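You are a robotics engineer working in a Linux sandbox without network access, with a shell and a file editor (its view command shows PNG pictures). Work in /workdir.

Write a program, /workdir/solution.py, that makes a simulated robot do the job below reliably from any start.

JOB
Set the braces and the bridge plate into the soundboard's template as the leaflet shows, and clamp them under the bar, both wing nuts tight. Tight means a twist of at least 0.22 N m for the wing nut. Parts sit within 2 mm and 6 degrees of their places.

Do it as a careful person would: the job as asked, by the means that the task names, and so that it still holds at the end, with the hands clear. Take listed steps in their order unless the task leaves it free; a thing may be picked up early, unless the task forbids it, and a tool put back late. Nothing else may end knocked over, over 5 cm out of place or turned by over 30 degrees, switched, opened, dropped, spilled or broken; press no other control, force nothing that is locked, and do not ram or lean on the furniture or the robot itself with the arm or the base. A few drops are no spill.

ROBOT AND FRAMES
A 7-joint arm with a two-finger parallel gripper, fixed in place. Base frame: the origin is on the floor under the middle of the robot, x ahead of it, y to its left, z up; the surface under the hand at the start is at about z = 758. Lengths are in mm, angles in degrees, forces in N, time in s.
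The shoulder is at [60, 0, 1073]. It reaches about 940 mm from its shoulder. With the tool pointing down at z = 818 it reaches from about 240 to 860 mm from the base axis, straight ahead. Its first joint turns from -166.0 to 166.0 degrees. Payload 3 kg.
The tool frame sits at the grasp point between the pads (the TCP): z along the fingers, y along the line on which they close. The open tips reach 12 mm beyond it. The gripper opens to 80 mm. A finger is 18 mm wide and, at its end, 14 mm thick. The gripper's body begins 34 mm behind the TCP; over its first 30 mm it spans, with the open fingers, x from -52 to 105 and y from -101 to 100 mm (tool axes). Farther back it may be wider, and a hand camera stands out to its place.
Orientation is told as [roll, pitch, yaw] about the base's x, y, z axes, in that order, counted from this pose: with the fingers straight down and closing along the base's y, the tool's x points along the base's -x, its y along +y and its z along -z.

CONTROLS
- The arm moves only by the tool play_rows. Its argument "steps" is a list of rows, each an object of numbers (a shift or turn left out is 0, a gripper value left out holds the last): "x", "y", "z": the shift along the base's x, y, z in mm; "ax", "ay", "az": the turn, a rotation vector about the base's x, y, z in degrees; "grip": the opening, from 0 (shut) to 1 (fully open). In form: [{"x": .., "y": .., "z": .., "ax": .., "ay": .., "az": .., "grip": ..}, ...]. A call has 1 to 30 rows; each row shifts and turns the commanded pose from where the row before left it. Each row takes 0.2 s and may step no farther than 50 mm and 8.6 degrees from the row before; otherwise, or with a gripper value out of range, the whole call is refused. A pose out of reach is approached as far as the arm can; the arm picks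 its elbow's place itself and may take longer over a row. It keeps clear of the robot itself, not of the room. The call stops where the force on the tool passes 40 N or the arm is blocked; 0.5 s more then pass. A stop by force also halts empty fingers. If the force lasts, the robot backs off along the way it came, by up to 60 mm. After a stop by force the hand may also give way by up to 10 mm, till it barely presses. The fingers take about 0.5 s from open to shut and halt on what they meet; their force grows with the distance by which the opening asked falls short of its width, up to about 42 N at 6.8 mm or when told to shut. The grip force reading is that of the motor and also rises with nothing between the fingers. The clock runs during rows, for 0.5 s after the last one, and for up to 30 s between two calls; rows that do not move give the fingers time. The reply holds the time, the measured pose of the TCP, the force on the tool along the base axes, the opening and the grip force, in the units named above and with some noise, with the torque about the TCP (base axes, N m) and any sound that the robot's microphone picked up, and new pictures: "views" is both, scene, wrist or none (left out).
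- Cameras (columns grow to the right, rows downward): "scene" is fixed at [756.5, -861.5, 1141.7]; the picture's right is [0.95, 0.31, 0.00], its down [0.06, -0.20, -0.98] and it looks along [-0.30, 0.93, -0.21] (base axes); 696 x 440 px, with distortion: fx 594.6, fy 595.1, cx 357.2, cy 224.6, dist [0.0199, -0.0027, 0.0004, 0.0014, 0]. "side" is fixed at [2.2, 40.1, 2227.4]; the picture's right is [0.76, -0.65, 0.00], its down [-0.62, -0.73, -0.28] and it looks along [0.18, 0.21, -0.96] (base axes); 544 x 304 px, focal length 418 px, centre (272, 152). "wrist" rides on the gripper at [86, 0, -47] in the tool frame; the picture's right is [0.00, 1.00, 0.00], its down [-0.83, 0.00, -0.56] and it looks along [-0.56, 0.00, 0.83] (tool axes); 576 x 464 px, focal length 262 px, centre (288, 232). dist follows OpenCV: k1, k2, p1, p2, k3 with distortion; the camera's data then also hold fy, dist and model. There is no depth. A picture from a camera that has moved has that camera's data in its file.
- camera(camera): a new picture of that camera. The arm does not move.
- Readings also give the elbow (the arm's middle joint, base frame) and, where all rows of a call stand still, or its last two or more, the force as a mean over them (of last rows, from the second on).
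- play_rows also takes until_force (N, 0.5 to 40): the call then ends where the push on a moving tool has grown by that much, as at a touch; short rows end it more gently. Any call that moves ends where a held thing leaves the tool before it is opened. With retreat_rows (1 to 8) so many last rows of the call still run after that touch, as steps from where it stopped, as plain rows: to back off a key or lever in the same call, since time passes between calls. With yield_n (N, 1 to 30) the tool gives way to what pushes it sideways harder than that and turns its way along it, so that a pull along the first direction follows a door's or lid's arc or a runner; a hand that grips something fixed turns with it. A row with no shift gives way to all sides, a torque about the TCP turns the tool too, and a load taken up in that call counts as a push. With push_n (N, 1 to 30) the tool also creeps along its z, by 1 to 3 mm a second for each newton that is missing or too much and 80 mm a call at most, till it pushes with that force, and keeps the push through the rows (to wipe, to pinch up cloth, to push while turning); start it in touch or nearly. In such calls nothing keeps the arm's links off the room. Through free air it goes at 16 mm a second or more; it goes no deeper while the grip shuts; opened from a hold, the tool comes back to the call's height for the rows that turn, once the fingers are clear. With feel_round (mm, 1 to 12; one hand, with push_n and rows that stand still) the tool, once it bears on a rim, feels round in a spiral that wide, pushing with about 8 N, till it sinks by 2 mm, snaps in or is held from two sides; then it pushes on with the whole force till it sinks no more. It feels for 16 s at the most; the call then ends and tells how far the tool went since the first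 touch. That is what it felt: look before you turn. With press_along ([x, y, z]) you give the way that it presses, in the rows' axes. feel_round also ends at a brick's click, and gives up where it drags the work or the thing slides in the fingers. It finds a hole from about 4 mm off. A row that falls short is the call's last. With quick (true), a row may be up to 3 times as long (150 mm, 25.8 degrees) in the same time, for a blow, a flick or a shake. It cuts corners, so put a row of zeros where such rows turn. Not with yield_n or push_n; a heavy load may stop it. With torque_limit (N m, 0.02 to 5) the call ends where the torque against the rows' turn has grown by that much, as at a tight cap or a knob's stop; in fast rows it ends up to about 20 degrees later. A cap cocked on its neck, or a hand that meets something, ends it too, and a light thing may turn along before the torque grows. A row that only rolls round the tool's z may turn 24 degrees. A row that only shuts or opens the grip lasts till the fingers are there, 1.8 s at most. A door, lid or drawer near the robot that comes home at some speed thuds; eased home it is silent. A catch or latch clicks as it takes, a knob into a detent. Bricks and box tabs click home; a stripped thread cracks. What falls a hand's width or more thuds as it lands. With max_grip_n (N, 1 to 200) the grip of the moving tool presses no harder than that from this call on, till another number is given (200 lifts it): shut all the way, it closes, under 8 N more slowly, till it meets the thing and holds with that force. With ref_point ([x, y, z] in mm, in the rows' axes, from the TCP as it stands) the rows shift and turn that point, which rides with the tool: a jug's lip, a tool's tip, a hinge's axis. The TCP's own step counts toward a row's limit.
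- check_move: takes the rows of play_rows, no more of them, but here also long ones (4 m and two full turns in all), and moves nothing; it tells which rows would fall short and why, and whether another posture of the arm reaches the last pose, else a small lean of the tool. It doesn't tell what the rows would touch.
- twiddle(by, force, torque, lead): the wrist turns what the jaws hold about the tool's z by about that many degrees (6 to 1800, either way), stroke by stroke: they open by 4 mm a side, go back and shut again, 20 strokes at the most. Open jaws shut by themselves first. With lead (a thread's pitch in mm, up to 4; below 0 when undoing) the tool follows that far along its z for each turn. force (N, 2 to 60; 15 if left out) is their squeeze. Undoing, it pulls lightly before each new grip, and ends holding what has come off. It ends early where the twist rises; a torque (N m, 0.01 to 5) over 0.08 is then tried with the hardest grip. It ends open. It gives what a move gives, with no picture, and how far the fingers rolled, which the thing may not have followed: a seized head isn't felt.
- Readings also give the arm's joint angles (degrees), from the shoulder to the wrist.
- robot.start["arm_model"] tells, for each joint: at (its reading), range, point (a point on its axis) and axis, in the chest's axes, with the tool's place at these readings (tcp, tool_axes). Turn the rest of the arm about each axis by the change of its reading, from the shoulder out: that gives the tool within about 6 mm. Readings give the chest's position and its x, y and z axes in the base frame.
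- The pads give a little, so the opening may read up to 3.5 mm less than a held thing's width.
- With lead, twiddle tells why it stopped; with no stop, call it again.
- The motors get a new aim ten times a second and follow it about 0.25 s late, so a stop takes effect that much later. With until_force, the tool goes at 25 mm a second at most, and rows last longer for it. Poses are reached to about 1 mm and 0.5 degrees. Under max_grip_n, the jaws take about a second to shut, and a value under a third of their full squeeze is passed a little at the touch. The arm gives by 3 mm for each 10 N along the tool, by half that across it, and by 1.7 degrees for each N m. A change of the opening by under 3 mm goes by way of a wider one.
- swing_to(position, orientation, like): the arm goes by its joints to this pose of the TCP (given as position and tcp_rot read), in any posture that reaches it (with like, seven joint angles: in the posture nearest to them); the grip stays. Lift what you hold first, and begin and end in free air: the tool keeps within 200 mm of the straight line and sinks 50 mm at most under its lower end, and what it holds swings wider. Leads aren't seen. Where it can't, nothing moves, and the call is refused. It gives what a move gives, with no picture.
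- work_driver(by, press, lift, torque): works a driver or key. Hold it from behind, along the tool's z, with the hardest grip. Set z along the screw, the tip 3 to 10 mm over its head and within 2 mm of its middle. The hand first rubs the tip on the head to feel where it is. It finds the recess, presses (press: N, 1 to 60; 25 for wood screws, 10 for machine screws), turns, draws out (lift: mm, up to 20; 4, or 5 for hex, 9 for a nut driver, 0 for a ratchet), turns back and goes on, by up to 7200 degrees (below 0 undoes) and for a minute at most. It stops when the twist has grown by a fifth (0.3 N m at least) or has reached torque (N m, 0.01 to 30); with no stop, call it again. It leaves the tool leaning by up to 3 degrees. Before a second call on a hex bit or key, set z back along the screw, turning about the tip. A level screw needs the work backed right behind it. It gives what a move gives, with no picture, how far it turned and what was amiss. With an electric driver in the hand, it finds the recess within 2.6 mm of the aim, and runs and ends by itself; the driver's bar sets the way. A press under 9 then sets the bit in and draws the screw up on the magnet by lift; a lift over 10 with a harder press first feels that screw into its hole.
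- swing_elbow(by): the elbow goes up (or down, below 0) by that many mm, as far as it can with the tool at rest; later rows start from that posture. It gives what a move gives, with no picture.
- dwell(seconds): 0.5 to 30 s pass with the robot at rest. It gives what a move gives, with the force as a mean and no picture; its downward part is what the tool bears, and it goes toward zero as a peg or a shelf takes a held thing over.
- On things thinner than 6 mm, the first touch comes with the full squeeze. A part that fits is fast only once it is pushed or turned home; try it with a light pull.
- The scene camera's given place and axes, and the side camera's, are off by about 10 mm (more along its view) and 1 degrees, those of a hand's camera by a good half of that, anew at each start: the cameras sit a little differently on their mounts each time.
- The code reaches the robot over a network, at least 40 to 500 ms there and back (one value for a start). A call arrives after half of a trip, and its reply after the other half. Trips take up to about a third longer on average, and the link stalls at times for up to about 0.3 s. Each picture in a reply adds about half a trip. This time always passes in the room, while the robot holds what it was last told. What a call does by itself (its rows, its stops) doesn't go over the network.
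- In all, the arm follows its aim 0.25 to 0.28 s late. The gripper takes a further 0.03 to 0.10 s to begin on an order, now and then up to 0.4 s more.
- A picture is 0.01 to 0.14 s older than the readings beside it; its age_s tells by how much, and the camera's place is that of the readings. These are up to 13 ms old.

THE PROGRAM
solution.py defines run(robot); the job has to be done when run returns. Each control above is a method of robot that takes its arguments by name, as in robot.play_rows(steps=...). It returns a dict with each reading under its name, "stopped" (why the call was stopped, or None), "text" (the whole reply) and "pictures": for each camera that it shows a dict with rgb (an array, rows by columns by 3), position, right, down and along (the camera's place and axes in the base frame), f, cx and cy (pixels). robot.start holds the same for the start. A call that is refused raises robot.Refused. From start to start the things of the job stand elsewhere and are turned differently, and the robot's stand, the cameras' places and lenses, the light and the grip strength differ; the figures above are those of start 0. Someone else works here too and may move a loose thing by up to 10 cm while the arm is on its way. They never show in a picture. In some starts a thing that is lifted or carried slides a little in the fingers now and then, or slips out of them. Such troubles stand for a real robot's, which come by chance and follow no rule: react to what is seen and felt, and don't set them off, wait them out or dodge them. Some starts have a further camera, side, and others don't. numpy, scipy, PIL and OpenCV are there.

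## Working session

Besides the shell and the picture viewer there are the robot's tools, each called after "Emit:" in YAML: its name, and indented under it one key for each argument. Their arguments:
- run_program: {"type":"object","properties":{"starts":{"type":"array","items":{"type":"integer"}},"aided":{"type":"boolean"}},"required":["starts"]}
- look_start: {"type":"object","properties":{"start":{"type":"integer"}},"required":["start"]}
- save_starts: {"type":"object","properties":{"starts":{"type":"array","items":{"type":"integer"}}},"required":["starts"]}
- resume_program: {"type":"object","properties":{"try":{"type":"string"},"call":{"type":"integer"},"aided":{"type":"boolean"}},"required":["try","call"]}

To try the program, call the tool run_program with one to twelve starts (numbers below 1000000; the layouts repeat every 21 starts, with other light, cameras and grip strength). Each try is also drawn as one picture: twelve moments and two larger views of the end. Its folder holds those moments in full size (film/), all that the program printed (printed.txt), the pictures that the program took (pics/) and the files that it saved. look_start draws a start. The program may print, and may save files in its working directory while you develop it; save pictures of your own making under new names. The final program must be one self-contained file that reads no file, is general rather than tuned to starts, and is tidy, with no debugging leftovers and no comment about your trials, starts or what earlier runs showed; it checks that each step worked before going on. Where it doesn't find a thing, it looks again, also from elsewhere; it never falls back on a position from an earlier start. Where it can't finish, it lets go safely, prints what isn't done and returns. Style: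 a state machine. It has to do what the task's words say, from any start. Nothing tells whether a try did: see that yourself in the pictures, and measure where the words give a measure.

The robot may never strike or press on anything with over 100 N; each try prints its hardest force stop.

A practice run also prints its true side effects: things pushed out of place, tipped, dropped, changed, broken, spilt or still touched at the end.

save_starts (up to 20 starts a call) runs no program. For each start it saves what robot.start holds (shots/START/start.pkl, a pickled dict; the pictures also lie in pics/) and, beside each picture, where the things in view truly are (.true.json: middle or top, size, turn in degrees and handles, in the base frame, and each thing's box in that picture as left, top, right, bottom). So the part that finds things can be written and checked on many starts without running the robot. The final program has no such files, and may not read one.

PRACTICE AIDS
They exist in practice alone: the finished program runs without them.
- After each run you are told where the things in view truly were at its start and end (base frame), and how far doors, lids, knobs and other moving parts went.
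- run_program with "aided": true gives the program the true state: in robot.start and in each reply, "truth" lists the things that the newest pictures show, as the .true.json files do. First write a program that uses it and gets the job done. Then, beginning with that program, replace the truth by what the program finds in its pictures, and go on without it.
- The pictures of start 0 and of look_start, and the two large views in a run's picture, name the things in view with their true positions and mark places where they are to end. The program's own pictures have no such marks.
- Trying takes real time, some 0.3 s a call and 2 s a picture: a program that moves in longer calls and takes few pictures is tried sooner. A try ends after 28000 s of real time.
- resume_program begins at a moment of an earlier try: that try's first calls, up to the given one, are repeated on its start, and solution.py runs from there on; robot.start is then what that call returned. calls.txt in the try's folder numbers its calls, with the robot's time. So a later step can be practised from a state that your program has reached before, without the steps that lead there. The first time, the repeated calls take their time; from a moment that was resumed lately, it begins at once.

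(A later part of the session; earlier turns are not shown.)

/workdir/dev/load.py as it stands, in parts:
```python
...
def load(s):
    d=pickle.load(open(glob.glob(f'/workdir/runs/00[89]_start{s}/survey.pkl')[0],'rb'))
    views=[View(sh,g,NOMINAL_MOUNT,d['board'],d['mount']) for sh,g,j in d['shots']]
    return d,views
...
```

Emit:
run_program:
  starts: [326,327,328,329,330,331,332,333,334,335]

```text
start 326: the program ran to its end; ended at 1075 s after 539 calls; force stops 1, the hardest at 40 N; side effects: none; picture: runs/065_start326/film.png
truly, at the start (base frame, mm): red-marked cross brace middle [654.0, 464.0, 748.0], turned -178.0 degrees; blue-marked cross brace middle [686.0, 404.0, 748.0], turned -12.0 degrees; wide shoulder brace middle [511.0, 329.0, 748.0], turned 19.0 degrees; long tone bar middle [511.0, 553.0, 748.0], turned -11.0 degrees; short tone bar middle [538.0, -235.0, 748.0], turned -40.0 degrees; finger brace middle [548.0, -346.0, 746.0], turned -98.0 degrees; finger brace middle [423.0, -304.0, 746.0], turned 69.0 degrees; finger brace middle [802.0, -131.0, 746.0], turned 68.0 degrees; finger brace middle [490.0, -313.0, 746.0], turned 166.0 degrees; flat neck graft middle [467.0, -364.0, 744.0], turned -8.0 degrees; bridge plate middle [690.0, -265.0, 756.0], turned 0.0 degrees; clamp bar middle [427.0, 57.0, 749.0], turned -91.0 degrees; wing nut middle [829.0, -280.0, 750.0], turned -143.0 degrees; wing nut middle [459.0, -231.0, 750.0], turned 104.0 degrees; tone knob middle [475.0, -510.0, 749.0], turned -90.0 degrees; volume knob middle [475.0, -563.0, 749.0], turned -90.0 degrees
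truly, at the end (base frame, mm): red-marked cross brace middle [604.0, 73.0, 768.0], turned -45.0 degrees; blue-marked cross brace middle [646.0, 73.0, 768.0], turned -135.0 degrees; wide shoulder brace middle [625.0, -56.0, 768.0], turned 0.0 degrees; long tone bar middle [631.0, 168.0, 768.0], turned 15.0 degrees; short tone bar middle [611.0, 200.0, 768.0], turned 18.0 degrees; finger brace middle [717.0, 101.0, 767.0], turned -45.0 degrees; finger brace middle [533.0, 100.0, 767.0], turned 45.0 degrees; finger brace middle [560.0, 73.0, 767.0], turned 45.0 degrees; finger brace middle [690.0, 73.0, 767.0], turned 135.0 degrees; flat neck graft middle [625.0, -83.0, 765.0], turned 0.0 degrees; bridge plate middle [625.0, 118.0, 763.0], turned -90.0 degrees; clamp bar middle [624.0, 70.0, 785.0], turned -90.0 degrees; wing nut middle [625.0, -132.0, 804.0], turned -94.0 degrees; wing nut middle [625.0, 272.0, 804.0], turned -90.0 degrees; leaflet middle [932.0, 116.0, 873.0], turned -90.0 degrees

start 327: the program ran to its end; ended at 926 s after 504 calls; force stops 0; side effects: none; picture: runs/065_start327/film.png
truly, at the start (base frame, mm): red-marked cross brace middle [132.0, 551.0, 748.0], turned 41.0 degrees; blue-marked cross brace middle [177.0, 662.0, 748.0], turned 45.0 degrees; wide shoulder brace middle [10.0, 609.0, 748.0], turned -94.0 degrees; long tone bar middle [127.0, 777.0, 748.0], turned 101.0 degrees; short tone bar middle [529.0, 153.0, 748.0], turned 42.0 degrees; finger brace middle [454.0, 82.0, 746.0], turned 52.0 degrees; finger brace middle [735.0, 225.0, 746.0], turned 94.0 degrees; finger brace middle [538.0, 20.0, 746.0], turned -157.0 degrees; finger brace middle [781.0, 114.0, 746.0], turned 130.0 degrees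; flat neck graft middle [545.0, 106.0, 744.0], turned 28.0 degrees; bridge plate middle [639.0, 214.0, 756.0], turned 50.0 degrees; clamp bar middle [279.0, 263.0, 749.0], turned -46.0 degrees; wing nut middle [575.0, -24.0, 750.0], turned -93.0 degrees; wing nut middle [696.0, 305.0, 750.0], turned 45.0 degrees; leaflet middle [657.0, 570.0, 873.0], turned -44.0 degrees
truly, at the end (base frame, mm): red-marked cross brace middle [375.0, 408.0, 768.0], turned 0.0 degrees; blue-marked cross brace middle [405.0, 438.0, 768.0], turned -90.0 degrees; wide shoulder brace middle [482.0, 332.0, 768.0], turned -135.0 degrees; long tone bar middle [327.0, 494.0, 768.0], turned 60.0 degrees; short tone bar middle [291.0, 502.0, 768.0], turned 63.0 degrees; finger brace middle [305.0, 377.0, 767.0], turned 90.0 degrees; finger brace middle [436.0, 468.0, 767.0], turned 180.0 degrees; finger brace middle [345.0, 377.0, 767.0], turned -89.0 degrees; finger brace middle [436.0, 508.0, 767.0], turned 180.0 degrees; flat neck graft middle [501.0, 313.0, 765.0], turned 45.0 degrees; bridge plate middle [359.0, 455.0, 763.0], turned -45.0 degrees; clamp bar middle [392.0, 420.0, 785.0], turned -45.0 degrees; wing nut middle [250.0, 564.0, 804.0], turned -16.0 degrees; wing nut middle [535.0, 278.0, 804.0], turned 126.0 degrees; leaflet middle [657.0, 570.0, 873.0], turned -44.0 degrees

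start 328: the program ran to its end; ended at 929 s after 504 calls; force stops 0; side effects: none; picture: runs/065_start328/film.png
truly, at the start (base frame, mm): red-marked cross brace middle [236.0, 618.0, 748.0], turned 43.0 degrees; blue-marked cross brace middle [195.0, 649.0, 748.0], turned 45.0 degrees; wide shoulder brace middle [138.0, 672.0, 748.0], turned 47.0 degrees; long tone bar middle [85.0, 780.0, 748.0], turned -169.0 degrees; short tone bar middle [562.0, 44.0, 748.0], turned 126.0 degrees; finger brace middle [621.0, 271.0, 746.0], turned -75.0 degrees; finger brace middle [787.0, 417.0, 746.0], turned -116.0 degrees; finger brace middle [793.0, 162.0, 746.0], turned 109.0 degrees; finger brace middle [633.0, 170.0, 746.0], turned -51.0 degrees; flat neck graft middle [631.0, 81.0, 744.0], turned 170.0 degrees; bridge plate middle [691.0, 290.0, 756.0], turned 51.0 degrees; clamp bar middle [287.0, 345.0, 749.0], turned -45.0 degrees; wing nut middle [739.0, 96.0, 750.0], turned -55.0 degrees; wing nut middle [479.0, 142.0, 750.0], turned 65.0 degrees
truly, at the end (base frame, mm): red-marked cross brace middle [411.0, 443.0, 768.0], turned 0.0 degrees; blue-marked cross brace middle [441.0, 474.0, 768.0], turned -90.0 degrees; wide shoulder brace middle [517.0, 367.0, 768.0], turned -135.0 degrees; long tone bar middle [363.0, 530.0, 768.0], turned 60.0 degrees; short tone bar middle [326.0, 539.0, 768.0], turned -117.0 degrees; finger brace middle [472.0, 504.0, 767.0], turned 0.0 degrees; finger brace middle [381.0, 413.0, 767.0], turned -90.0 degrees; finger brace middle [340.0, 412.0, 767.0], turned 90.0 degrees; finger brace middle [471.0, 544.0, 767.0], turned 0.0 degrees; flat neck graft middle [536.0, 347.0, 765.0], turned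 -135.0 degrees; bridge plate middle [394.0, 490.0, 763.0], turned -45.0 degrees; clamp bar middle [428.0, 457.0, 785.0], turned -45.0 degrees; wing nut middle [285.0, 599.0, 804.0], turned -34.0 degrees; wing nut middle [571.0, 313.0, 804.0], turned 128.0 degrees; leaflet middle [620.0, 674.0, 873.0], turned -48.0 degrees

start 329: the program ran to its end; ended at 1060 s after 565 calls; force stops 0; side effects: none; picture: runs/065_start329/film.png
truly, at the start (base frame, mm): red-marked cross brace middle [219.0, 713.0, 748.0], turned 48.0 degrees; blue-marked cross brace middle [195.0, 733.0, 748.0], turned 46.0 degrees; wide shoulder brace middle [46.0, 768.0, 748.0], turned 14.0 degrees; long tone bar middle [270.0, 714.0, 748.0], turned 42.0 degrees; short tone bar middle [472.0, 200.0, 748.0], turned -53.0 degrees; finger brace middle [557.0, 283.0, 746.0], turned -150.0 degrees; finger brace middle [678.0, 108.0, 746.0], turned 130.0 degrees; finger brace middle [804.0, 255.0, 746.0], turned 112.0 degrees; finger brace middle [597.0, 284.0, 746.0], turned 43.0 degrees; flat neck graft middle [766.0, 386.0, 744.0], turned 112.0 degrees; bridge plate middle [693.0, 298.0, 756.0], turned 17.0 degrees; clamp bar middle [250.0, 429.0, 749.0], turned -47.0 degrees; wing nut middle [645.0, 387.0, 750.0], turned 14.0 degrees; wing nut middle [763.0, 170.0, 750.0], turned 91.0 degrees; bridge plate rest middle [693.0, 298.0, 747.0], turned -73.0 degrees
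truly, at the end (base frame, mm): red-marked cross brace middle [411.0, 515.0, 768.0], turned 0.0 degrees; blue-marked cross brace middle [441.0, 545.0, 768.0], turned -90.0 degrees; wide shoulder brace middle [517.0, 438.0, 768.0], turned -135.0 degrees; long tone bar middle [363.0, 601.0, 768.0], turned 60.0 degrees; short tone bar middle [326.0, 608.0, 768.0], turned -117.0 degrees; finger brace middle [471.0, 574.0, 767.0], turned -180.0 degrees; finger brace middle [471.0, 614.0, 767.0], turned -180.0 degrees; finger brace middle [380.0, 483.0, 767.0], turned 90.0 degrees; finger brace middle [341.0, 483.0, 767.0], turned 91.0 degrees; flat neck graft middle [536.0, 419.0, 765.0], turned 45.0 degrees; bridge plate middle [394.0, 562.0, 763.0], turned -45.0 degrees; clamp bar middle [428.0, 527.0, 785.0], turned -45.0 degrees; wing nut middle [571.0, 384.0, 804.0], turned -37.0 degrees; wing nut middle [285.0, 670.0, 804.0], turned 124.0 degrees
take: the wide shoulder brace is not where it was

start 330: the program ran to its end; ended at 1143 s after 601 calls; force stops 0; side effects: none; picture: runs/065_start330/film.png
truly, at the start (base frame, mm): red-marked cross brace middle [176.0, 727.0, 748.0], turned -117.0 degrees; blue-marked cross brace middle [-88.0, 776.0, 748.0], turned -129.0 degrees; wide shoulder brace middle [-23.0, 624.0, 748.0], turned 147.0 degrees; long tone bar middle [81.0, 833.0, 748.0], turned -156.0 degrees; short tone bar middle [504.0, 221.0, 748.0], turned 152.0 degrees; finger brace middle [525.0, 87.0, 746.0], turned 103.0 degrees; finger brace middle [603.0, 405.0, 746.0], turned 140.0 degrees; finger brace middle [352.0, 169.0, 746.0], turned 61.0 degrees; finger brace middle [551.0, 134.0, 746.0], turned -65.0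 degrees; flat neck graft middle [440.0, 128.0, 744.0], turned -47.0 degrees; bridge plate middle [601.0, 291.0, 756.0], turned 61.0 degrees; clamp bar middle [219.0, 221.0, 749.0], turned 134.0 degrees; wing nut middle [646.0, 184.0, 750.0], turned -142.0 degrees; wing nut middle [638.0, 66.0, 750.0], turned 103.0 degrees; tone knob middle [590.0, -60.0, 749.0], turned -45.0 degrees; tailpiece cap nut middle [643.0, -14.0, 746.0], turned -45.0 degrees
truly, at the end (base frame, mm): red-marked cross brace middle [269.0, 444.0, 768.0], turned 0.0 degrees; blue-marked cross brace middle [299.0, 474.0, 768.0], turned -90.0 degrees; wide shoulder brace middle [376.0, 367.0, 768.0], turned 45.0 degrees; long tone bar middle [221.0, 530.0, 768.0], turned 60.0 degrees; short tone bar middle [185.0, 539.0, 768.0], turned -117.0 degrees; finger brace middle [330.0, 543.0, 767.0], turned -180.0 degrees; finger brace middle [239.0, 413.0, 767.0], turned 90.0 degrees; finger brace middle [199.0, 412.0, 767.0], turned 90.0 degrees; finger brace middle [330.0, 504.0, 767.0], turned 0.0 degrees; flat neck graft middle [395.0, 347.0, 765.0], turned -135.0 degrees; bridge plate middle [252.0, 490.0, 763.0], turned -45.0 degrees; clamp bar middle [287.0, 456.0, 785.0], turned 135.0 degrees; wing nut middle [144.0, 599.0, 804.0], turned -7.0 degrees; wing nut middle [429.0, 313.0, 804.0], turned 125.0 degrees; leaflet middle [498.0, 654.0, 873.0], turned -43.0 degrees
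carry: the part has left the hand

start 331: the program ran to its end; ended at 1002 s after 521 calls; force stops 0; side effects: none; picture: runs/065_start331/film.png
truly, at the start (base frame, mm): red-marked cross brace middle [302.0, 627.0, 748.0], turned 59.0 degrees; blue-marked cross brace middle [182.0, 598.0, 748.0], turned 40.0 degrees; wide shoulder brace middle [266.0, 744.0, 748.0], turned -136.0 degrees; long tone bar middle [133.0, 767.0, 748.0], turned -167.0 degrees; short tone bar middle [690.0, 128.0, 748.0], turned -57.0 degrees; finger brace middle [712.0, -27.0, 746.0], turned -124.0 degrees; finger brace middle [679.0, 269.0, 746.0], turned 87.0 degrees; finger brace middle [601.0, 212.0, 746.0], turned -99.0 degrees; finger brace middle [657.0, 62.0, 746.0], turned -33.0 degrees; flat neck graft middle [549.0, 65.0, 744.0], turned 111.0 degrees; bridge plate middle [730.0, 180.0, 756.0], turned 46.0 degrees; clamp bar middle [286.0, 239.0, 749.0], turned -45.0 degrees; wing nut middle [818.0, 80.0, 750.0], turned -106.0 degrees; wing nut middle [817.0, 185.0, 750.0], turned 170.0 degrees; bridge plate rest middle [730.0, 180.0, 747.0], turned -44.0 degrees; tone knob middle [732.0, -131.0, 749.0], turned -45.0 degrees
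truly, at the end (base frame, mm): red-marked cross brace middle [410.0, 372.0, 768.0], turned 0.0 degrees; blue-marked cross brace middle [440.0, 403.0, 768.0], turned -90.0 degrees; wide shoulder brace middle [517.0, 297.0, 768.0], turned -135.0 degrees; long tone bar middle [362.0, 459.0, 768.0], turned 60.0 degrees; short tone bar middle [326.0, 468.0, 768.0], turned -117.0 degrees; finger brace middle [471.0, 432.0, 767.0], turned 0.0 degrees; finger brace middle [340.0, 342.0, 767.0], turned 90.0 degrees; finger brace middle [380.0, 342.0, 767.0], turned -90.0 degrees; finger brace middle [471.0, 472.0, 767.0], turned 0.0 degrees; flat neck graft middle [536.0, 277.0, 765.0], turned 45.0 degrees; bridge plate middle [394.0, 419.0, 763.0], turned -45.0 degrees; clamp bar middle [429.0, 385.0, 785.0], turned -45.0 degrees; wing nut middle [285.0, 528.0, 804.0], turned -176.0 degrees; wing nut middle [571.0, 243.0, 804.0], turned -78.0 degrees; leaflet middle [674.0, 580.0, 873.0], turned -47.0 degrees

start 332: the program ran to its end; ended at 1135 s after 603 calls; force stops 0; side effects: none; picture: runs/065_start332/film.png
truly, at the start (base frame, mm): red-marked cross brace middle [152.0, 618.0, 748.0], turned 45.0 degrees; blue-marked cross brace middle [131.0, 688.0, 748.0], turned -133.0 degrees; wide shoulder brace middle [76.0, 693.0, 748.0], turned 46.0 degrees; long tone bar middle [70.0, 797.0, 748.0], turned -124.0 degrees; short tone bar middle [476.0, 212.0, 748.0], turned 42.0 degrees; finger brace middle [561.0, 152.0, 746.0], turned 130.0 degrees; finger brace middle [699.0, 366.0, 746.0], turned 33.0 degrees; finger brace middle [636.0, 373.0, 746.0], turned 152.0 degrees; finger brace middle [659.0, 180.0, 746.0], turned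 -92.0 degrees; flat neck graft middle [732.0, 128.0, 744.0], turned 47.0 degrees; bridge plate middle [677.0, 270.0, 756.0], turned 54.0 degrees; clamp bar middle [260.0, 363.0, 749.0], turned -42.0 degrees; wing nut middle [579.0, 214.0, 750.0], turned 2.0 degrees; wing nut middle [490.0, 150.0, 750.0], turned 131.0 degrees; bridge plate rest middle [677.0, 270.0, 747.0], turned -36.0 degrees; leaflet middle [559.0, 765.0, 873.0], turned -53.0 degrees
truly, at the end (base frame, mm): red-marked cross brace middle [375.0, 479.0, 768.0], turned 0.0 degrees; blue-marked cross brace middle [405.0, 509.0, 768.0], turned -90.0 degrees; wide shoulder brace middle [482.0, 402.0, 768.0], turned -135.0 degrees; long tone bar middle [327.0, 565.0, 768.0], turned 60.0 degrees; short tone bar middle [291.0, 573.0, 768.0], turned 63.0 degrees; finger brace middle [346.0, 448.0, 767.0], turned 90.0 degrees; finger brace middle [436.0, 578.0, 767.0], turned 0.0 degrees; finger brace middle [436.0, 538.0, 767.0], turned -180.0 degrees; finger brace middle [305.0, 447.0, 767.0], turned -89.0 degrees; flat neck graft middle [501.0, 383.0, 765.0], turned 45.0 degrees; bridge plate middle [359.0, 525.0, 763.0], turned -45.0 degrees; clamp bar middle [393.0, 491.0, 785.0], turned -45.0 degrees; wing nut middle [535.0, 349.0, 804.0], turned 126.0 degrees; wing nut middle [250.0, 634.0, 804.0], turned -31.0 degrees; leaflet middle [559.0, 765.0, 873.0], turned -53.0 degrees
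carry: the part has left the hand
carry: the part has left the hand
carry: the part has left the hand
carry: the part has left the hand
carry: the part has left the hand

start 333: the program ran to its end; ended at 1085 s after 551 calls; force stops 0; side effects: none; picture: runs/065_start333/film.png
truly, at the start (base frame, mm): red-marked cross brace middle [574.0, 378.0, 748.0], turned 4.0 degrees; blue-marked cross brace middle [561.0, 432.0, 748.0], turned 5.0 degrees; wide shoulder brace middle [553.0, 522.0, 748.0], turned -148.0 degrees; long tone bar middle [543.0, 622.0, 748.0], turned -179.0 degrees; short tone bar middle [494.0, -197.0, 748.0], turned 8.0 degrees; finger brace middle [383.0, -162.0, 746.0], turned -90.0 degrees; finger brace middle [405.0, -237.0, 746.0], turned 160.0 degrees; finger brace middle [388.0, -57.0, 746.0], turned 83.0 degrees; finger brace middle [591.0, -233.0, 746.0], turned 85.0 degrees; flat neck graft middle [561.0, -333.0, 744.0], turned 166.0 degrees; bridge plate middle [675.0, -213.0, 756.0], turned 9.0 degrees; clamp bar middle [391.0, 263.0, 749.0], turned 90.0 degrees; wing nut middle [797.0, -113.0, 750.0], turned 60.0 degrees; wing nut middle [376.0, 12.0, 750.0], turned -2.0 degrees; bridge plate rest middle [675.0, -213.0, 747.0], turned -81.0 degrees
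truly, at the end (base frame, mm): red-marked cross brace middle [554.0, 123.0, 768.0], turned -45.0 degrees; blue-marked cross brace middle [597.0, 123.0, 768.0], turned -135.0 degrees; wide shoulder brace middle [575.0, -6.0, 768.0], turned -180.0 degrees; long tone bar middle [581.0, 218.0, 768.0], turned 15.0 degrees; short tone bar middle [561.0, 250.0, 768.0], turned 18.0 degrees; finger brace middle [482.0, 151.0, 767.0], turned 45.0 degrees; finger brace middle [511.0, 123.0, 767.0], turned -135.0 degrees; finger brace middle [639.0, 123.0, 767.0], turned 135.0 degrees; finger brace middle [667.0, 151.0, 767.0], turned 135.0 degrees; flat neck graft middle [575.0, -33.0, 765.0], turned -179.0 degrees; bridge plate middle [575.0, 168.0, 763.0], turned -90.0 degrees; clamp bar middle [576.0, 120.0, 785.0], turned 90.0 degrees; wing nut middle [575.0, -82.0, 804.0], turned 90.0 degrees; wing nut middle [575.0, 322.0, 804.0], turned 120.0 degrees; leaflet middle [875.0, 158.0, 873.0], turned -89.0 degrees

start 334: the program ran to its end; ended at 1347 s after 625 calls; force stops 0; side effects: none; picture: runs/065_start334/film.png
truly, at the start (base frame, mm): red-marked cross brace middle [239.0, 629.0, 748.0], turned -135.0 degrees; blue-marked cross brace middle [274.0, 707.0, 748.0], turned 42.0 degrees; wide shoulder brace middle [147.0, 789.0, 748.0], turned 12.0 degrees; long tone bar middle [68.0, 657.0, 748.0], turned -47.0 degrees; short tone bar middle [600.0, 181.0, 748.0], turned 34.0 degrees; finger brace middle [596.0, 105.0, 746.0], turned -18.0 degrees; finger brace middle [645.0, 83.0, 746.0], turned -97.0 degrees; finger brace middle [855.0, 284.0, 746.0], turned -57.0 degrees; finger brace middle [653.0, -57.0, 746.0], turned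 2.0 degrees; flat neck graft middle [711.0, 8.0, 744.0], turned -68.0 degrees; bridge plate middle [713.0, 229.0, 756.0], turned 51.0 degrees; clamp bar middle [260.0, 345.0, 749.0], turned -51.0 degrees; wing nut middle [818.0, 150.0, 750.0], turned -109.0 degrees; wing nut middle [497.0, 138.0, 750.0], turned 179.0 degrees
truly, at the end (base frame, mm): red-marked cross brace middle [446.0, 408.0, 768.0], turned 0.0 degrees; blue-marked cross brace middle [475.0, 438.0, 768.0], turned -90.0 degrees; wide shoulder brace middle [552.0, 331.0, 768.0], turned -135.0 degrees; long tone bar middle [398.0, 495.0, 768.0], turned -120.0 degrees; short tone bar middle [361.0, 503.0, 768.0], turned 63.0 degrees; finger brace middle [507.0, 468.0, 767.0], turned 0.0 degrees; finger brace middle [507.0, 508.0, 767.0], turned 0.0 degrees; finger brace middle [416.0, 377.0, 767.0], turned -90.0 degrees; finger brace middle [376.0, 377.0, 767.0], turned 90.0 degrees; flat neck graft middle [571.0, 313.0, 765.0], turned -135.0 degrees; bridge plate middle [429.0, 455.0, 763.0], turned -45.0 degrees; clamp bar middle [462.0, 421.0, 785.0], turned -45.0 degrees; wing nut middle [606.0, 278.0, 804.0], turned 170.0 degrees; wing nut middle [320.0, 564.0, 804.0], turned -73.0 degrees

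start 335: the program ran to its end; ended at 1435 s after 624 calls; force stops 0; side effects: none; picture: runs/065_start335/film.png
truly, at the start (base frame, mm): red-marked cross brace middle [-8.0, 817.0, 748.0], turned 52.0 degrees; blue-marked cross brace middle [188.0, 750.0, 748.0], turned 46.0 degrees; wide shoulder brace middle [43.0, 737.0, 748.0], turned -118.0 degrees; long tone bar middle [166.0, 690.0, 748.0], turned -133.0 degrees; short tone bar middle [692.0, 428.0, 748.0], turned 152.0 degrees; finger brace middle [569.0, 281.0, 746.0], turned -165.0 degrees; finger brace middle [752.0, 324.0, 746.0], turned -152.0 degrees; finger brace middle [616.0, 279.0, 746.0], turned -144.0 degrees; finger brace middle [746.0, 245.0, 746.0], turned -5.0 degrees; flat neck graft middle [637.0, 195.0, 744.0], turned -31.0 degrees; bridge plate middle [641.0, 349.0, 756.0], turned 51.0 degrees; clamp bar middle [274.0, 398.0, 749.0], turned 141.0 degrees; wing nut middle [501.0, 319.0, 750.0], turned 23.0 degrees; wing nut middle [514.0, 205.0, 750.0], turned -129.0 degrees; bridge plate rest middle [641.0, 349.0, 747.0], turned -39.0 degrees
truly, at the end (base frame, mm): red-marked cross brace middle [375.0, 549.0, 768.0], turned 0.0 degrees; blue-marked cross brace middle [406.0, 579.0, 768.0], turned -90.0 degrees; wide shoulder brace middle [482.0, 473.0, 768.0], turned 45.0 degrees; long tone bar middle [328.0, 636.0, 768.0], turned -120.0 degrees; short tone bar middle [290.0, 644.0, 768.0], turned -117.0 degrees; finger brace middle [305.0, 519.0, 767.0], turned -90.0 degrees; finger brace middle [345.0, 518.0, 767.0], turned -90.0 degrees; finger brace middle [436.0, 609.0, 767.0], turned 0.0 degrees; finger brace middle [436.0, 650.0,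 767.0], turned 0.0 degrees; flat neck graft middle [501.0, 454.0, 765.0], turned 45.0 degrees; bridge plate middle [359.0, 596.0, 763.0], turned -45.0 degrees; clamp bar middle [393.0, 563.0, 785.0], turned 135.0 degrees; wing nut middle [501.0, 319.0, 750.0], turned 23.0 degrees; wing nut middle [356.0, 374.0, 748.0], turned -53.0 degrees; leaflet middle [643.0, 687.0, 873.0], turned -47.0 degrees
carry: the part has left the hand
carry: the part has left the hand
carry: the part has left the hand
take: something is in the way of the fingers
take: something is in the way of the fingers
take: something is in the way of the fingers
take: something is in the way of the fingers
take: something is in the way of the fingers
take: something is in the way of the fingers
take: something is in the way of the fingers
take: something is in the way of the fingers
take: the wing nut is not between the fingers
take: something is in the way of the fingers
Not done: wing nut, wing nut
```

```bash
cd /workdir; ls runs/065_start335/pics | grep png | tail -75 | tr '\n' ' '
```

```text
470_wrist.png 472_wrist.png 474_wrist.png 483_wrist.png 485_wrist.png 487_wrist.png 489_wrist.png 491_wrist.png 493_wrist.png 495_wrist.png 497_wrist.png 499_wrist.png 501_wrist.png 504_wrist.png 506_wrist.png 508_wrist.png 510_wrist.png 514_wrist.png 522_wrist.png 524_wrist.png 526_wrist.png 529_wrist.png 537_wrist.png 539_wrist.png 541_wrist.png 543_wrist.png 545_wrist.png 547_wrist.png 549_wrist.png 551_wrist.png 553_wrist.png 555_wrist.png 557_wrist.png 560_wrist.png 562_wrist.png 564_wrist.png 566_wrist.png 574_wrist.png 576_wrist.png 578_wrist.png 580_wrist.png 588_wrist.png 590_wrist.png 593_wrist.png 595_wrist.png 597_wrist.png 599_wrist.png 601_wrist.png 603_wrist.png 605_wrist.png 607_wrist.png 609_wrist.png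 612_wrist.png 614_wrist.png 616_wrist.png 619_wrist.png 626_wrist.png 628_wrist.png 630_wrist.png 633_wrist.png 645_wrist.png 648_wrist.png 650_wrist.png 652_wrist.png 654_wrist.png 656_wrist.png 658_wrist.png 660_wrist.png 662_wrist.png 664_wrist.png 666_wrist.png 669_wrist.png 671_wrist.png 673_wrist.png 676_wrist.png 
```

View /workdir/runs/065_start335/film.png

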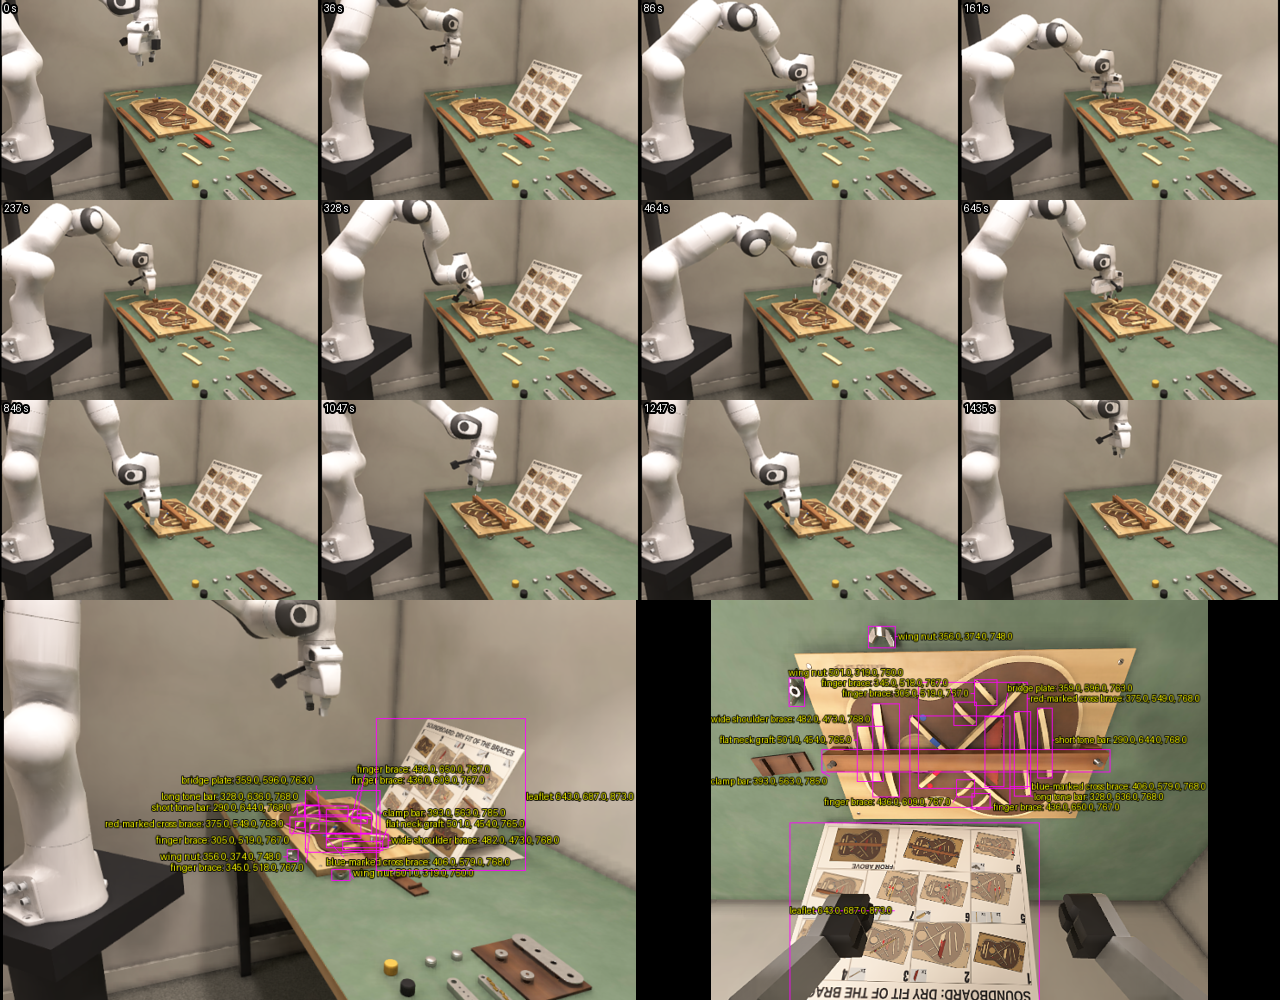

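```bash
cd /workdir && sed -n 110,312p dev/src/10_model.py
```

```text
            (i, (i + 1) % n, 0, 2 + i), (n + i, n + (i + 1) % n, 1, 2 + i),
            (i, n + i, 2 + i, 2 + (i - 1) % n))]

    def moved(self, matrix):
        polygon, far_end = np.split(apply(matrix, self.corners), 2)
        return Prism(polygon, far_end[0] - polygon[0])


def slab(outline, bottom, top):
    return Prism(at_height(outline, bottom), (0, 0, top - bottom))


def upright(profile, width):
    """A prism whose profile stands in the x-z plane."""
    return Prism([(x, -width / 2, z) for x, z in profile], (0, width, 0))


# ---------------------------------------------------------------------------- the kit

@dataclass(frozen=True, eq=False)
class Kind:
    """A kind of part. Its frame: x along its length, the origin in the middle of its underside."""
    name: str
    length: float
    width: float
    height: float
    solids: tuple
    colour: str = 'spruce'
    mark: str = None
    toppled_from: 'Kind' = None
    tilt: float = 0.0       # of a toppled nut's axis, from the vertical toward x

    def top(self, x):
        """Its height at x along its length."""
        if self.colour != 'spruce' or self.toppled_from:
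            return self.height
        half = self.length / 2
        return float(np.interp(abs(x), [half - taper(self.length), half], [self.height, BRACE_END]))


def taper(length):
    return min(38.0, 0.3 * length)


def brace_profile(length, height):
    end, flat = length / 2, length / 2 - taper(length)
    return np.array([(-end, 0), (end, 0), (end, BRACE_END), (flat, height), (-flat, height),
                     (-end, BRACE_END)])


def brace(name, length, width, height, mark=None):
    solids = [upright(brace_profile(length, height), width)]
    if mark:
        solids.append(slab(rectangle(16, width) + (MARK_X, 0), height - 6, height))
    return Kind(name, length, width, height, tuple(solids), mark=mark)


def set_down(solids, turn):
    """A turn, raised so that the solids turned by it touch the floor."""
    return raised(turn, -min(apply(turn, solid.corners)[:, 2].min() for solid in solids))


def toppled_nut(tilt, roll):
    turn = set_down(NUT.solids, pose(roll=roll) @ pose(pitch=tilt) @ pose(z=-HUB_HEIGHT, yaw=90))
    solids = tuple(solid.moved(turn) for solid in NUT.solids)
    size = np.ptp(np.concatenate([solid.corners for solid in solids]), axis=0)
    return Kind(NUT.name, *np.round(size).astype(int).tolist(), solids, NUT.colour, None, NUT, tilt)


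@cache
def postures(kind):
    """A kind of part, upright and as it may lie after a fall.

    A tall brace lies on its side (its foot toward -y) or on its back, a nut on both wings or on one.
    """
    if kind is NUT:
        return [kind, toppled_nut(123, 0), toppled_nut(90, 20), toppled_nut(90, -20)]
    if kind.colour != 'spruce' or kind.width > kind.height:
        return [kind]
    name, length, width, height = kind.name, kind.length, kind.width, kind.height
    on_side = slab(brace_profile(length, height) - (0, height / 2), 0, width)
    on_back = upright((0, height) - brace_profile(length, height), width)
    return [kind, Kind(name, length, height, width, (on_side,), toppled_from=kind),
            Kind(name, length, width, height, (on_back,), toppled_from=kind)]


def plate_outline(margin=0.0):
    long, short = 60 + margin * 2.41, 36 + margin * 0.41
    return np.array([(-long, -12 - margin), (long, -12 - margin),
                     (short, 12 + margin), (-short, 12 + margin)])


def wing(side):
    return upright([(side * x, z) for x, z in
                    [(7, 0.8), (11.8, 3.1), (18.9, 12.3), (18.5, 18.5), (14, 18.9), (7, 9.6)]], 2.8)


BRACE_END = 7.0
MARK_X, NOTCH_X, NOTCH_DEPTH = 66.0, 30.0, 8.0
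HUB_HEIGHT = 9.5
RED = brace('red-marked cross brace', 230, 8, 16, 'red')
BLUE = brace('blue-marked cross brace', 230, 8, 16, 'blue')
SHOULDER = brace('wide shoulder brace', 160, 12, 16)
LONG_BAR = brace('long tone bar', 150, 8, 16)
SHORT_BAR = brace('short tone bar', 118, 8, 16)
GRAFT = brace('flat neck graft', 96, 18, 9)
FINGER = brace('finger brace', 40, 7, 13)
PLATE = Kind('bridge plate', 120, 24, 5, (slab(plate_outline(), 0, 5),), 'red')
CLAMP = Kind('clamp bar', 434, 28, 18, (slab(rectangle(434, 28), 0, 18),), 'brown')
NUT = Kind('wing nut', 38, 16, 19, (slab(circle(8, 12), 0, HUB_HEIGHT), wing(1), wing(-1)), 'steel')
REST = Kind('bridge plate rest', 100, 36, 14,
            (slab(rectangle(100, 36), 0, 4),
             *(slab(rectangle(5, 28) + (x, 0), 4, 14) for x in (-26, 26))), 'brown')

LEAFLET_SLOPE = 0.51
BOARD_TOP, SLOT_FLOOR, TEMPLATE_TOP, BLOCK_TOP, STUD_TOP = 18.0, 20.5, 24.0, 36.2, 68.0
SLOT_PLAY = 0.5
STUD_X = (-202.0, 202.0)
BOARD_SIZE = (450, 284)
FIXTURE = [slab(rectangle(*BOARD_SIZE), 0, BOARD_TOP),
           *(slab(rectangle(24, 28) + (x, 0), BOARD_TOP, BLOCK_TOP) for x in STUD_X),
           *(slab(circle(4, 8) + (x, 0), BLOCK_TOP, STUD_TOP) for x in STUD_X)]
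HALF_TEMPLATE = np.array([(-175, 30), (-171, 60), (-150, 99), (-120, 122), (-90, 129), (-50, 127), (-25, 117),
                          (25, 87), (48, 82), (120, 96), (148, 89), (166, 71), (174, 35)])
TEMPLATE = np.r_[HALF_TEMPLATE, HALF_TEMPLATE[::-1] * (1, -1)]
SOUND_HOLE = circle(34, 24) + (76, 0)
THREAD_PITCH = 1.25
DOTS = {'red': np.array([60, 59.5, TEMPLATE_TOP]), 'blue': np.array([60, -59.5, TEMPLATE_TOP])}
CROSSING = np.array([18.05, 0.0])

# The leaflet's order. Within its last step for braces the low graft goes first, since a finger
# does not fit between the two.
SLOTS = [
    (PLATE, pose(-48, 0, SLOT_FLOOR, -90)),
    (RED, pose(-3.16, -21.21, SLOT_FLOOR, 45)),
    (BLUE, pose(-3.16, 21.21, SLOT_FLOOR, -45)),
    (LONG_BAR, pose(-98, 6, SLOT_FLOOR, -75)),
    (SHORT_BAR, pose(-130, -14, SLOT_FLOOR, -72)),
    (FINGER, pose(-30.7, 92.7, SLOT_FLOOR, 45)),
    (FINGER, pose(-2.44, 64.43, SLOT_FLOOR, 45)),
    (FINGER, pose(-30.7, -92.7, SLOT_FLOOR, -45)),
    (FINGER, pose(-2.44, -64.43, SLOT_FLOOR, -45)),
    (GRAFT, pose(153.1, 0, SLOT_FLOOR, 90)),
    (SHOULDER, pose(126.1, 0, SLOT_FLOOR, 90)),
]
CLAMP_SEAT = pose(z=BLOCK_TOP)


@dataclass(eq=False)
class Thing:
    """A part as it was last seen."""
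    kind: Kind
    pose: np.ndarray

    @property
    def corners(self):
        return [apply(self.pose, solid.corners) for solid in self.kind.solids]

    @property
    def stance(self):
        """Its pose without any tilt about its length, as it will be between the pads."""
        middle, axis = pose(z=self.kind.height / 2), self.pose[:3, 0]
        pitch = -np.degrees(np.arcsin(axis[2]))
        return pose(*(self.pose @ middle)[:3, 3], bearing(axis), pitch) @ inv(middle)

    @property
    def underside(self):
        x, y = self.kind.length / 2, self.kind.width / 2
        return apply(self.pose, lattice((-x, x), (-y, y), (0, 0), 4))


# ---------------------------------------------------------------------------- the hand

DOWN = np.diag([-1.0, 1.0, -1.0, 1.0])
NOMINAL_MOUNT = np.array([[0, -0.8267, -0.5626, 85.7], [1, 0, 0, 0],
                          [0, -0.5626, 0.8267, -47.3], [0, 0, 0, 1]])
FULL_GAP = 80.0
TIP = 12.2
PAD_HALF_WIDTH = 9.0
# Sections of a finger: z, its inner and its outer face from the pad, and half of its width.
FINGER_LEVELS = [(TIP, 0, 14, 9), (-7, 0, 15, 9), (-26, 4, 28, 11), (-45, 0, 28, 12)]


def hand_pose(x, y, z, heading, pitch=0.0, roll=0.0):
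    """The tool pointing down, its camera looking toward the heading."""
    return pose(x, y, z, heading, pitch, roll) @ DOWN


def heading_and_lean(tool):
    """Splits a tool pose into a turn about the vertical and a lean (a rotation vector)."""
    axis = np.cross([0, 0, -1.0], tool[:3, 2])
    lean = axis / max(norm(axis), 1e-9) * np.degrees(np.arccos(np.clip(-tool[2, 2], -1, 1)))
    level = Rotation.from_rotvec(-lean, degrees=True).apply(-tool[:3, 0])
    return bearing(level), lean


def finger_blocks(gap):
    """Convex pieces that enclose the two fingers, as corner points in the tool frame."""
    return [np.array([(sx * half, side * (gap / 2 + y), z) for z, inner, outer, half in pair
                      for y in (inner, outer) for sx in (-1, 1)])
            for side in (-1, 1) for pair in zip(FINGER_LEVELS, FINGER_LEVELS[1:])]
```

```bash
cd /workdir && cat > dev/nutpics.py <<'E'
import sys,glob,json,numpy as np,cv2
d=glob.glob(f'/workdir/runs/{sys.argv[1]}')[0]; P=np.array(eval(sys.argv[2]),float); lo=int(sys.argv[3]); ims=[]
for f in sorted(glob.glob(d+'/pics/*_wrist.json')):
    n=int(f.split('/')[-1][:3]); j=json.load(open(f))
    if n<lo: continue
    l=np.array([j['right'],j['down'],j['along']])@(P-j['position']); u=l[:2]/l[2]*j['f']+(j['cx'],j['cy'])
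    if 0<l[2] and np.linalg.norm(l)<float(sys.argv[4]) and 0<u[0]<576 and 0<u[1]<464:
        Z=l[2]/70; M=np.array([[Z,0,130-Z*u[0]],[0,Z,130-Z*u[1]]]); im=cv2.warpAffine(cv2.imread(f[:-4]+'png'),M,(260,260),flags=cv2.INTER_CUBIC)
        cv2.putText(im,f'{n} d{np.linalg.norm(l):.0f}',(3,14),0,.5,(0,255,255),1); ims.append(im)
print(len(ims)); ims=ims[:24]; ims+=[ims[0]*0]*(-len(ims)%6)
cv2.imwrite('/workdir/dev/t.png',np.vstack([np.hstack(ims[i:i+6]) for i in range(0,len(ims),6)]))
E
cat runs/065_start335/pics/470_wrist.json; python3 dev/nutpics.py 065_start335 356,374,748 400 200; sed -n 395,470p runs/065_start335/calls.txt | awk '{printf "%s:%s%s ",$1,$2,($4=="play_rows"?"":$4)}'; ls runs/065_start335/pics | grep png | awk -F_ '$1>400 && $1<480{printf "%s ",$1}'
```

```text
{"position": [318.5, 351.1, 866.5], "right": [-0.6321, 0.7749, -0.0066], "down": [0.6362, 0.5238, 0.5665], "along": [0.4424, 0.3538, -0.8241], "f": 261.7, "cx": 288.0, "cy": 232.0, "age_s": 0.05}39
395:798.6 396:801.6 397:802.5 398:805.2 399:806.1 400:808.9 401:809.7 402:812.5 403:813.4 404:846.0 405:846.9 406:849.1 407:850.0 408:852.3 409:853.2 410:861.5 411:862.5 412:863.8 413:865.1 414:866.3 415:868.1 416:869.0 417:871.3 418:874.1 419:875.1 420:877.4 421:878.4 422:880.7 423:881.6 424:889.4 425:890.3 426:891.7 427:893.0 428:894.1 429:895.9 430:896.9 431:899.2 432:902.3 433:903.2 434:906.3 435:907.2 436:910.2 437:911.2 438:914.1 439:915.0 440:919.8 441:920.7 442:923.5 443:924.5 444:927.2 445:928.1 446:931.1 447:932.0 448:934.7 449:935.6 450:938.3 451:939.2 452:942.0 453:942.9 454:975.4 455:976.4 456:978.6 457:979.5 458:981.7 459:982.6 460:993.9 461:995.3swing_elbow 462:996.2 463:997.5 464:998.9 465:1000.0 466:1001.9 467:1002.8 468:1005.1 469:1012.1 470:1013.0 401 405 415 417 419 422 430 432 434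 436 438 440 442 445 447 449 451 454 456 458 460 468 470 472 474 
```

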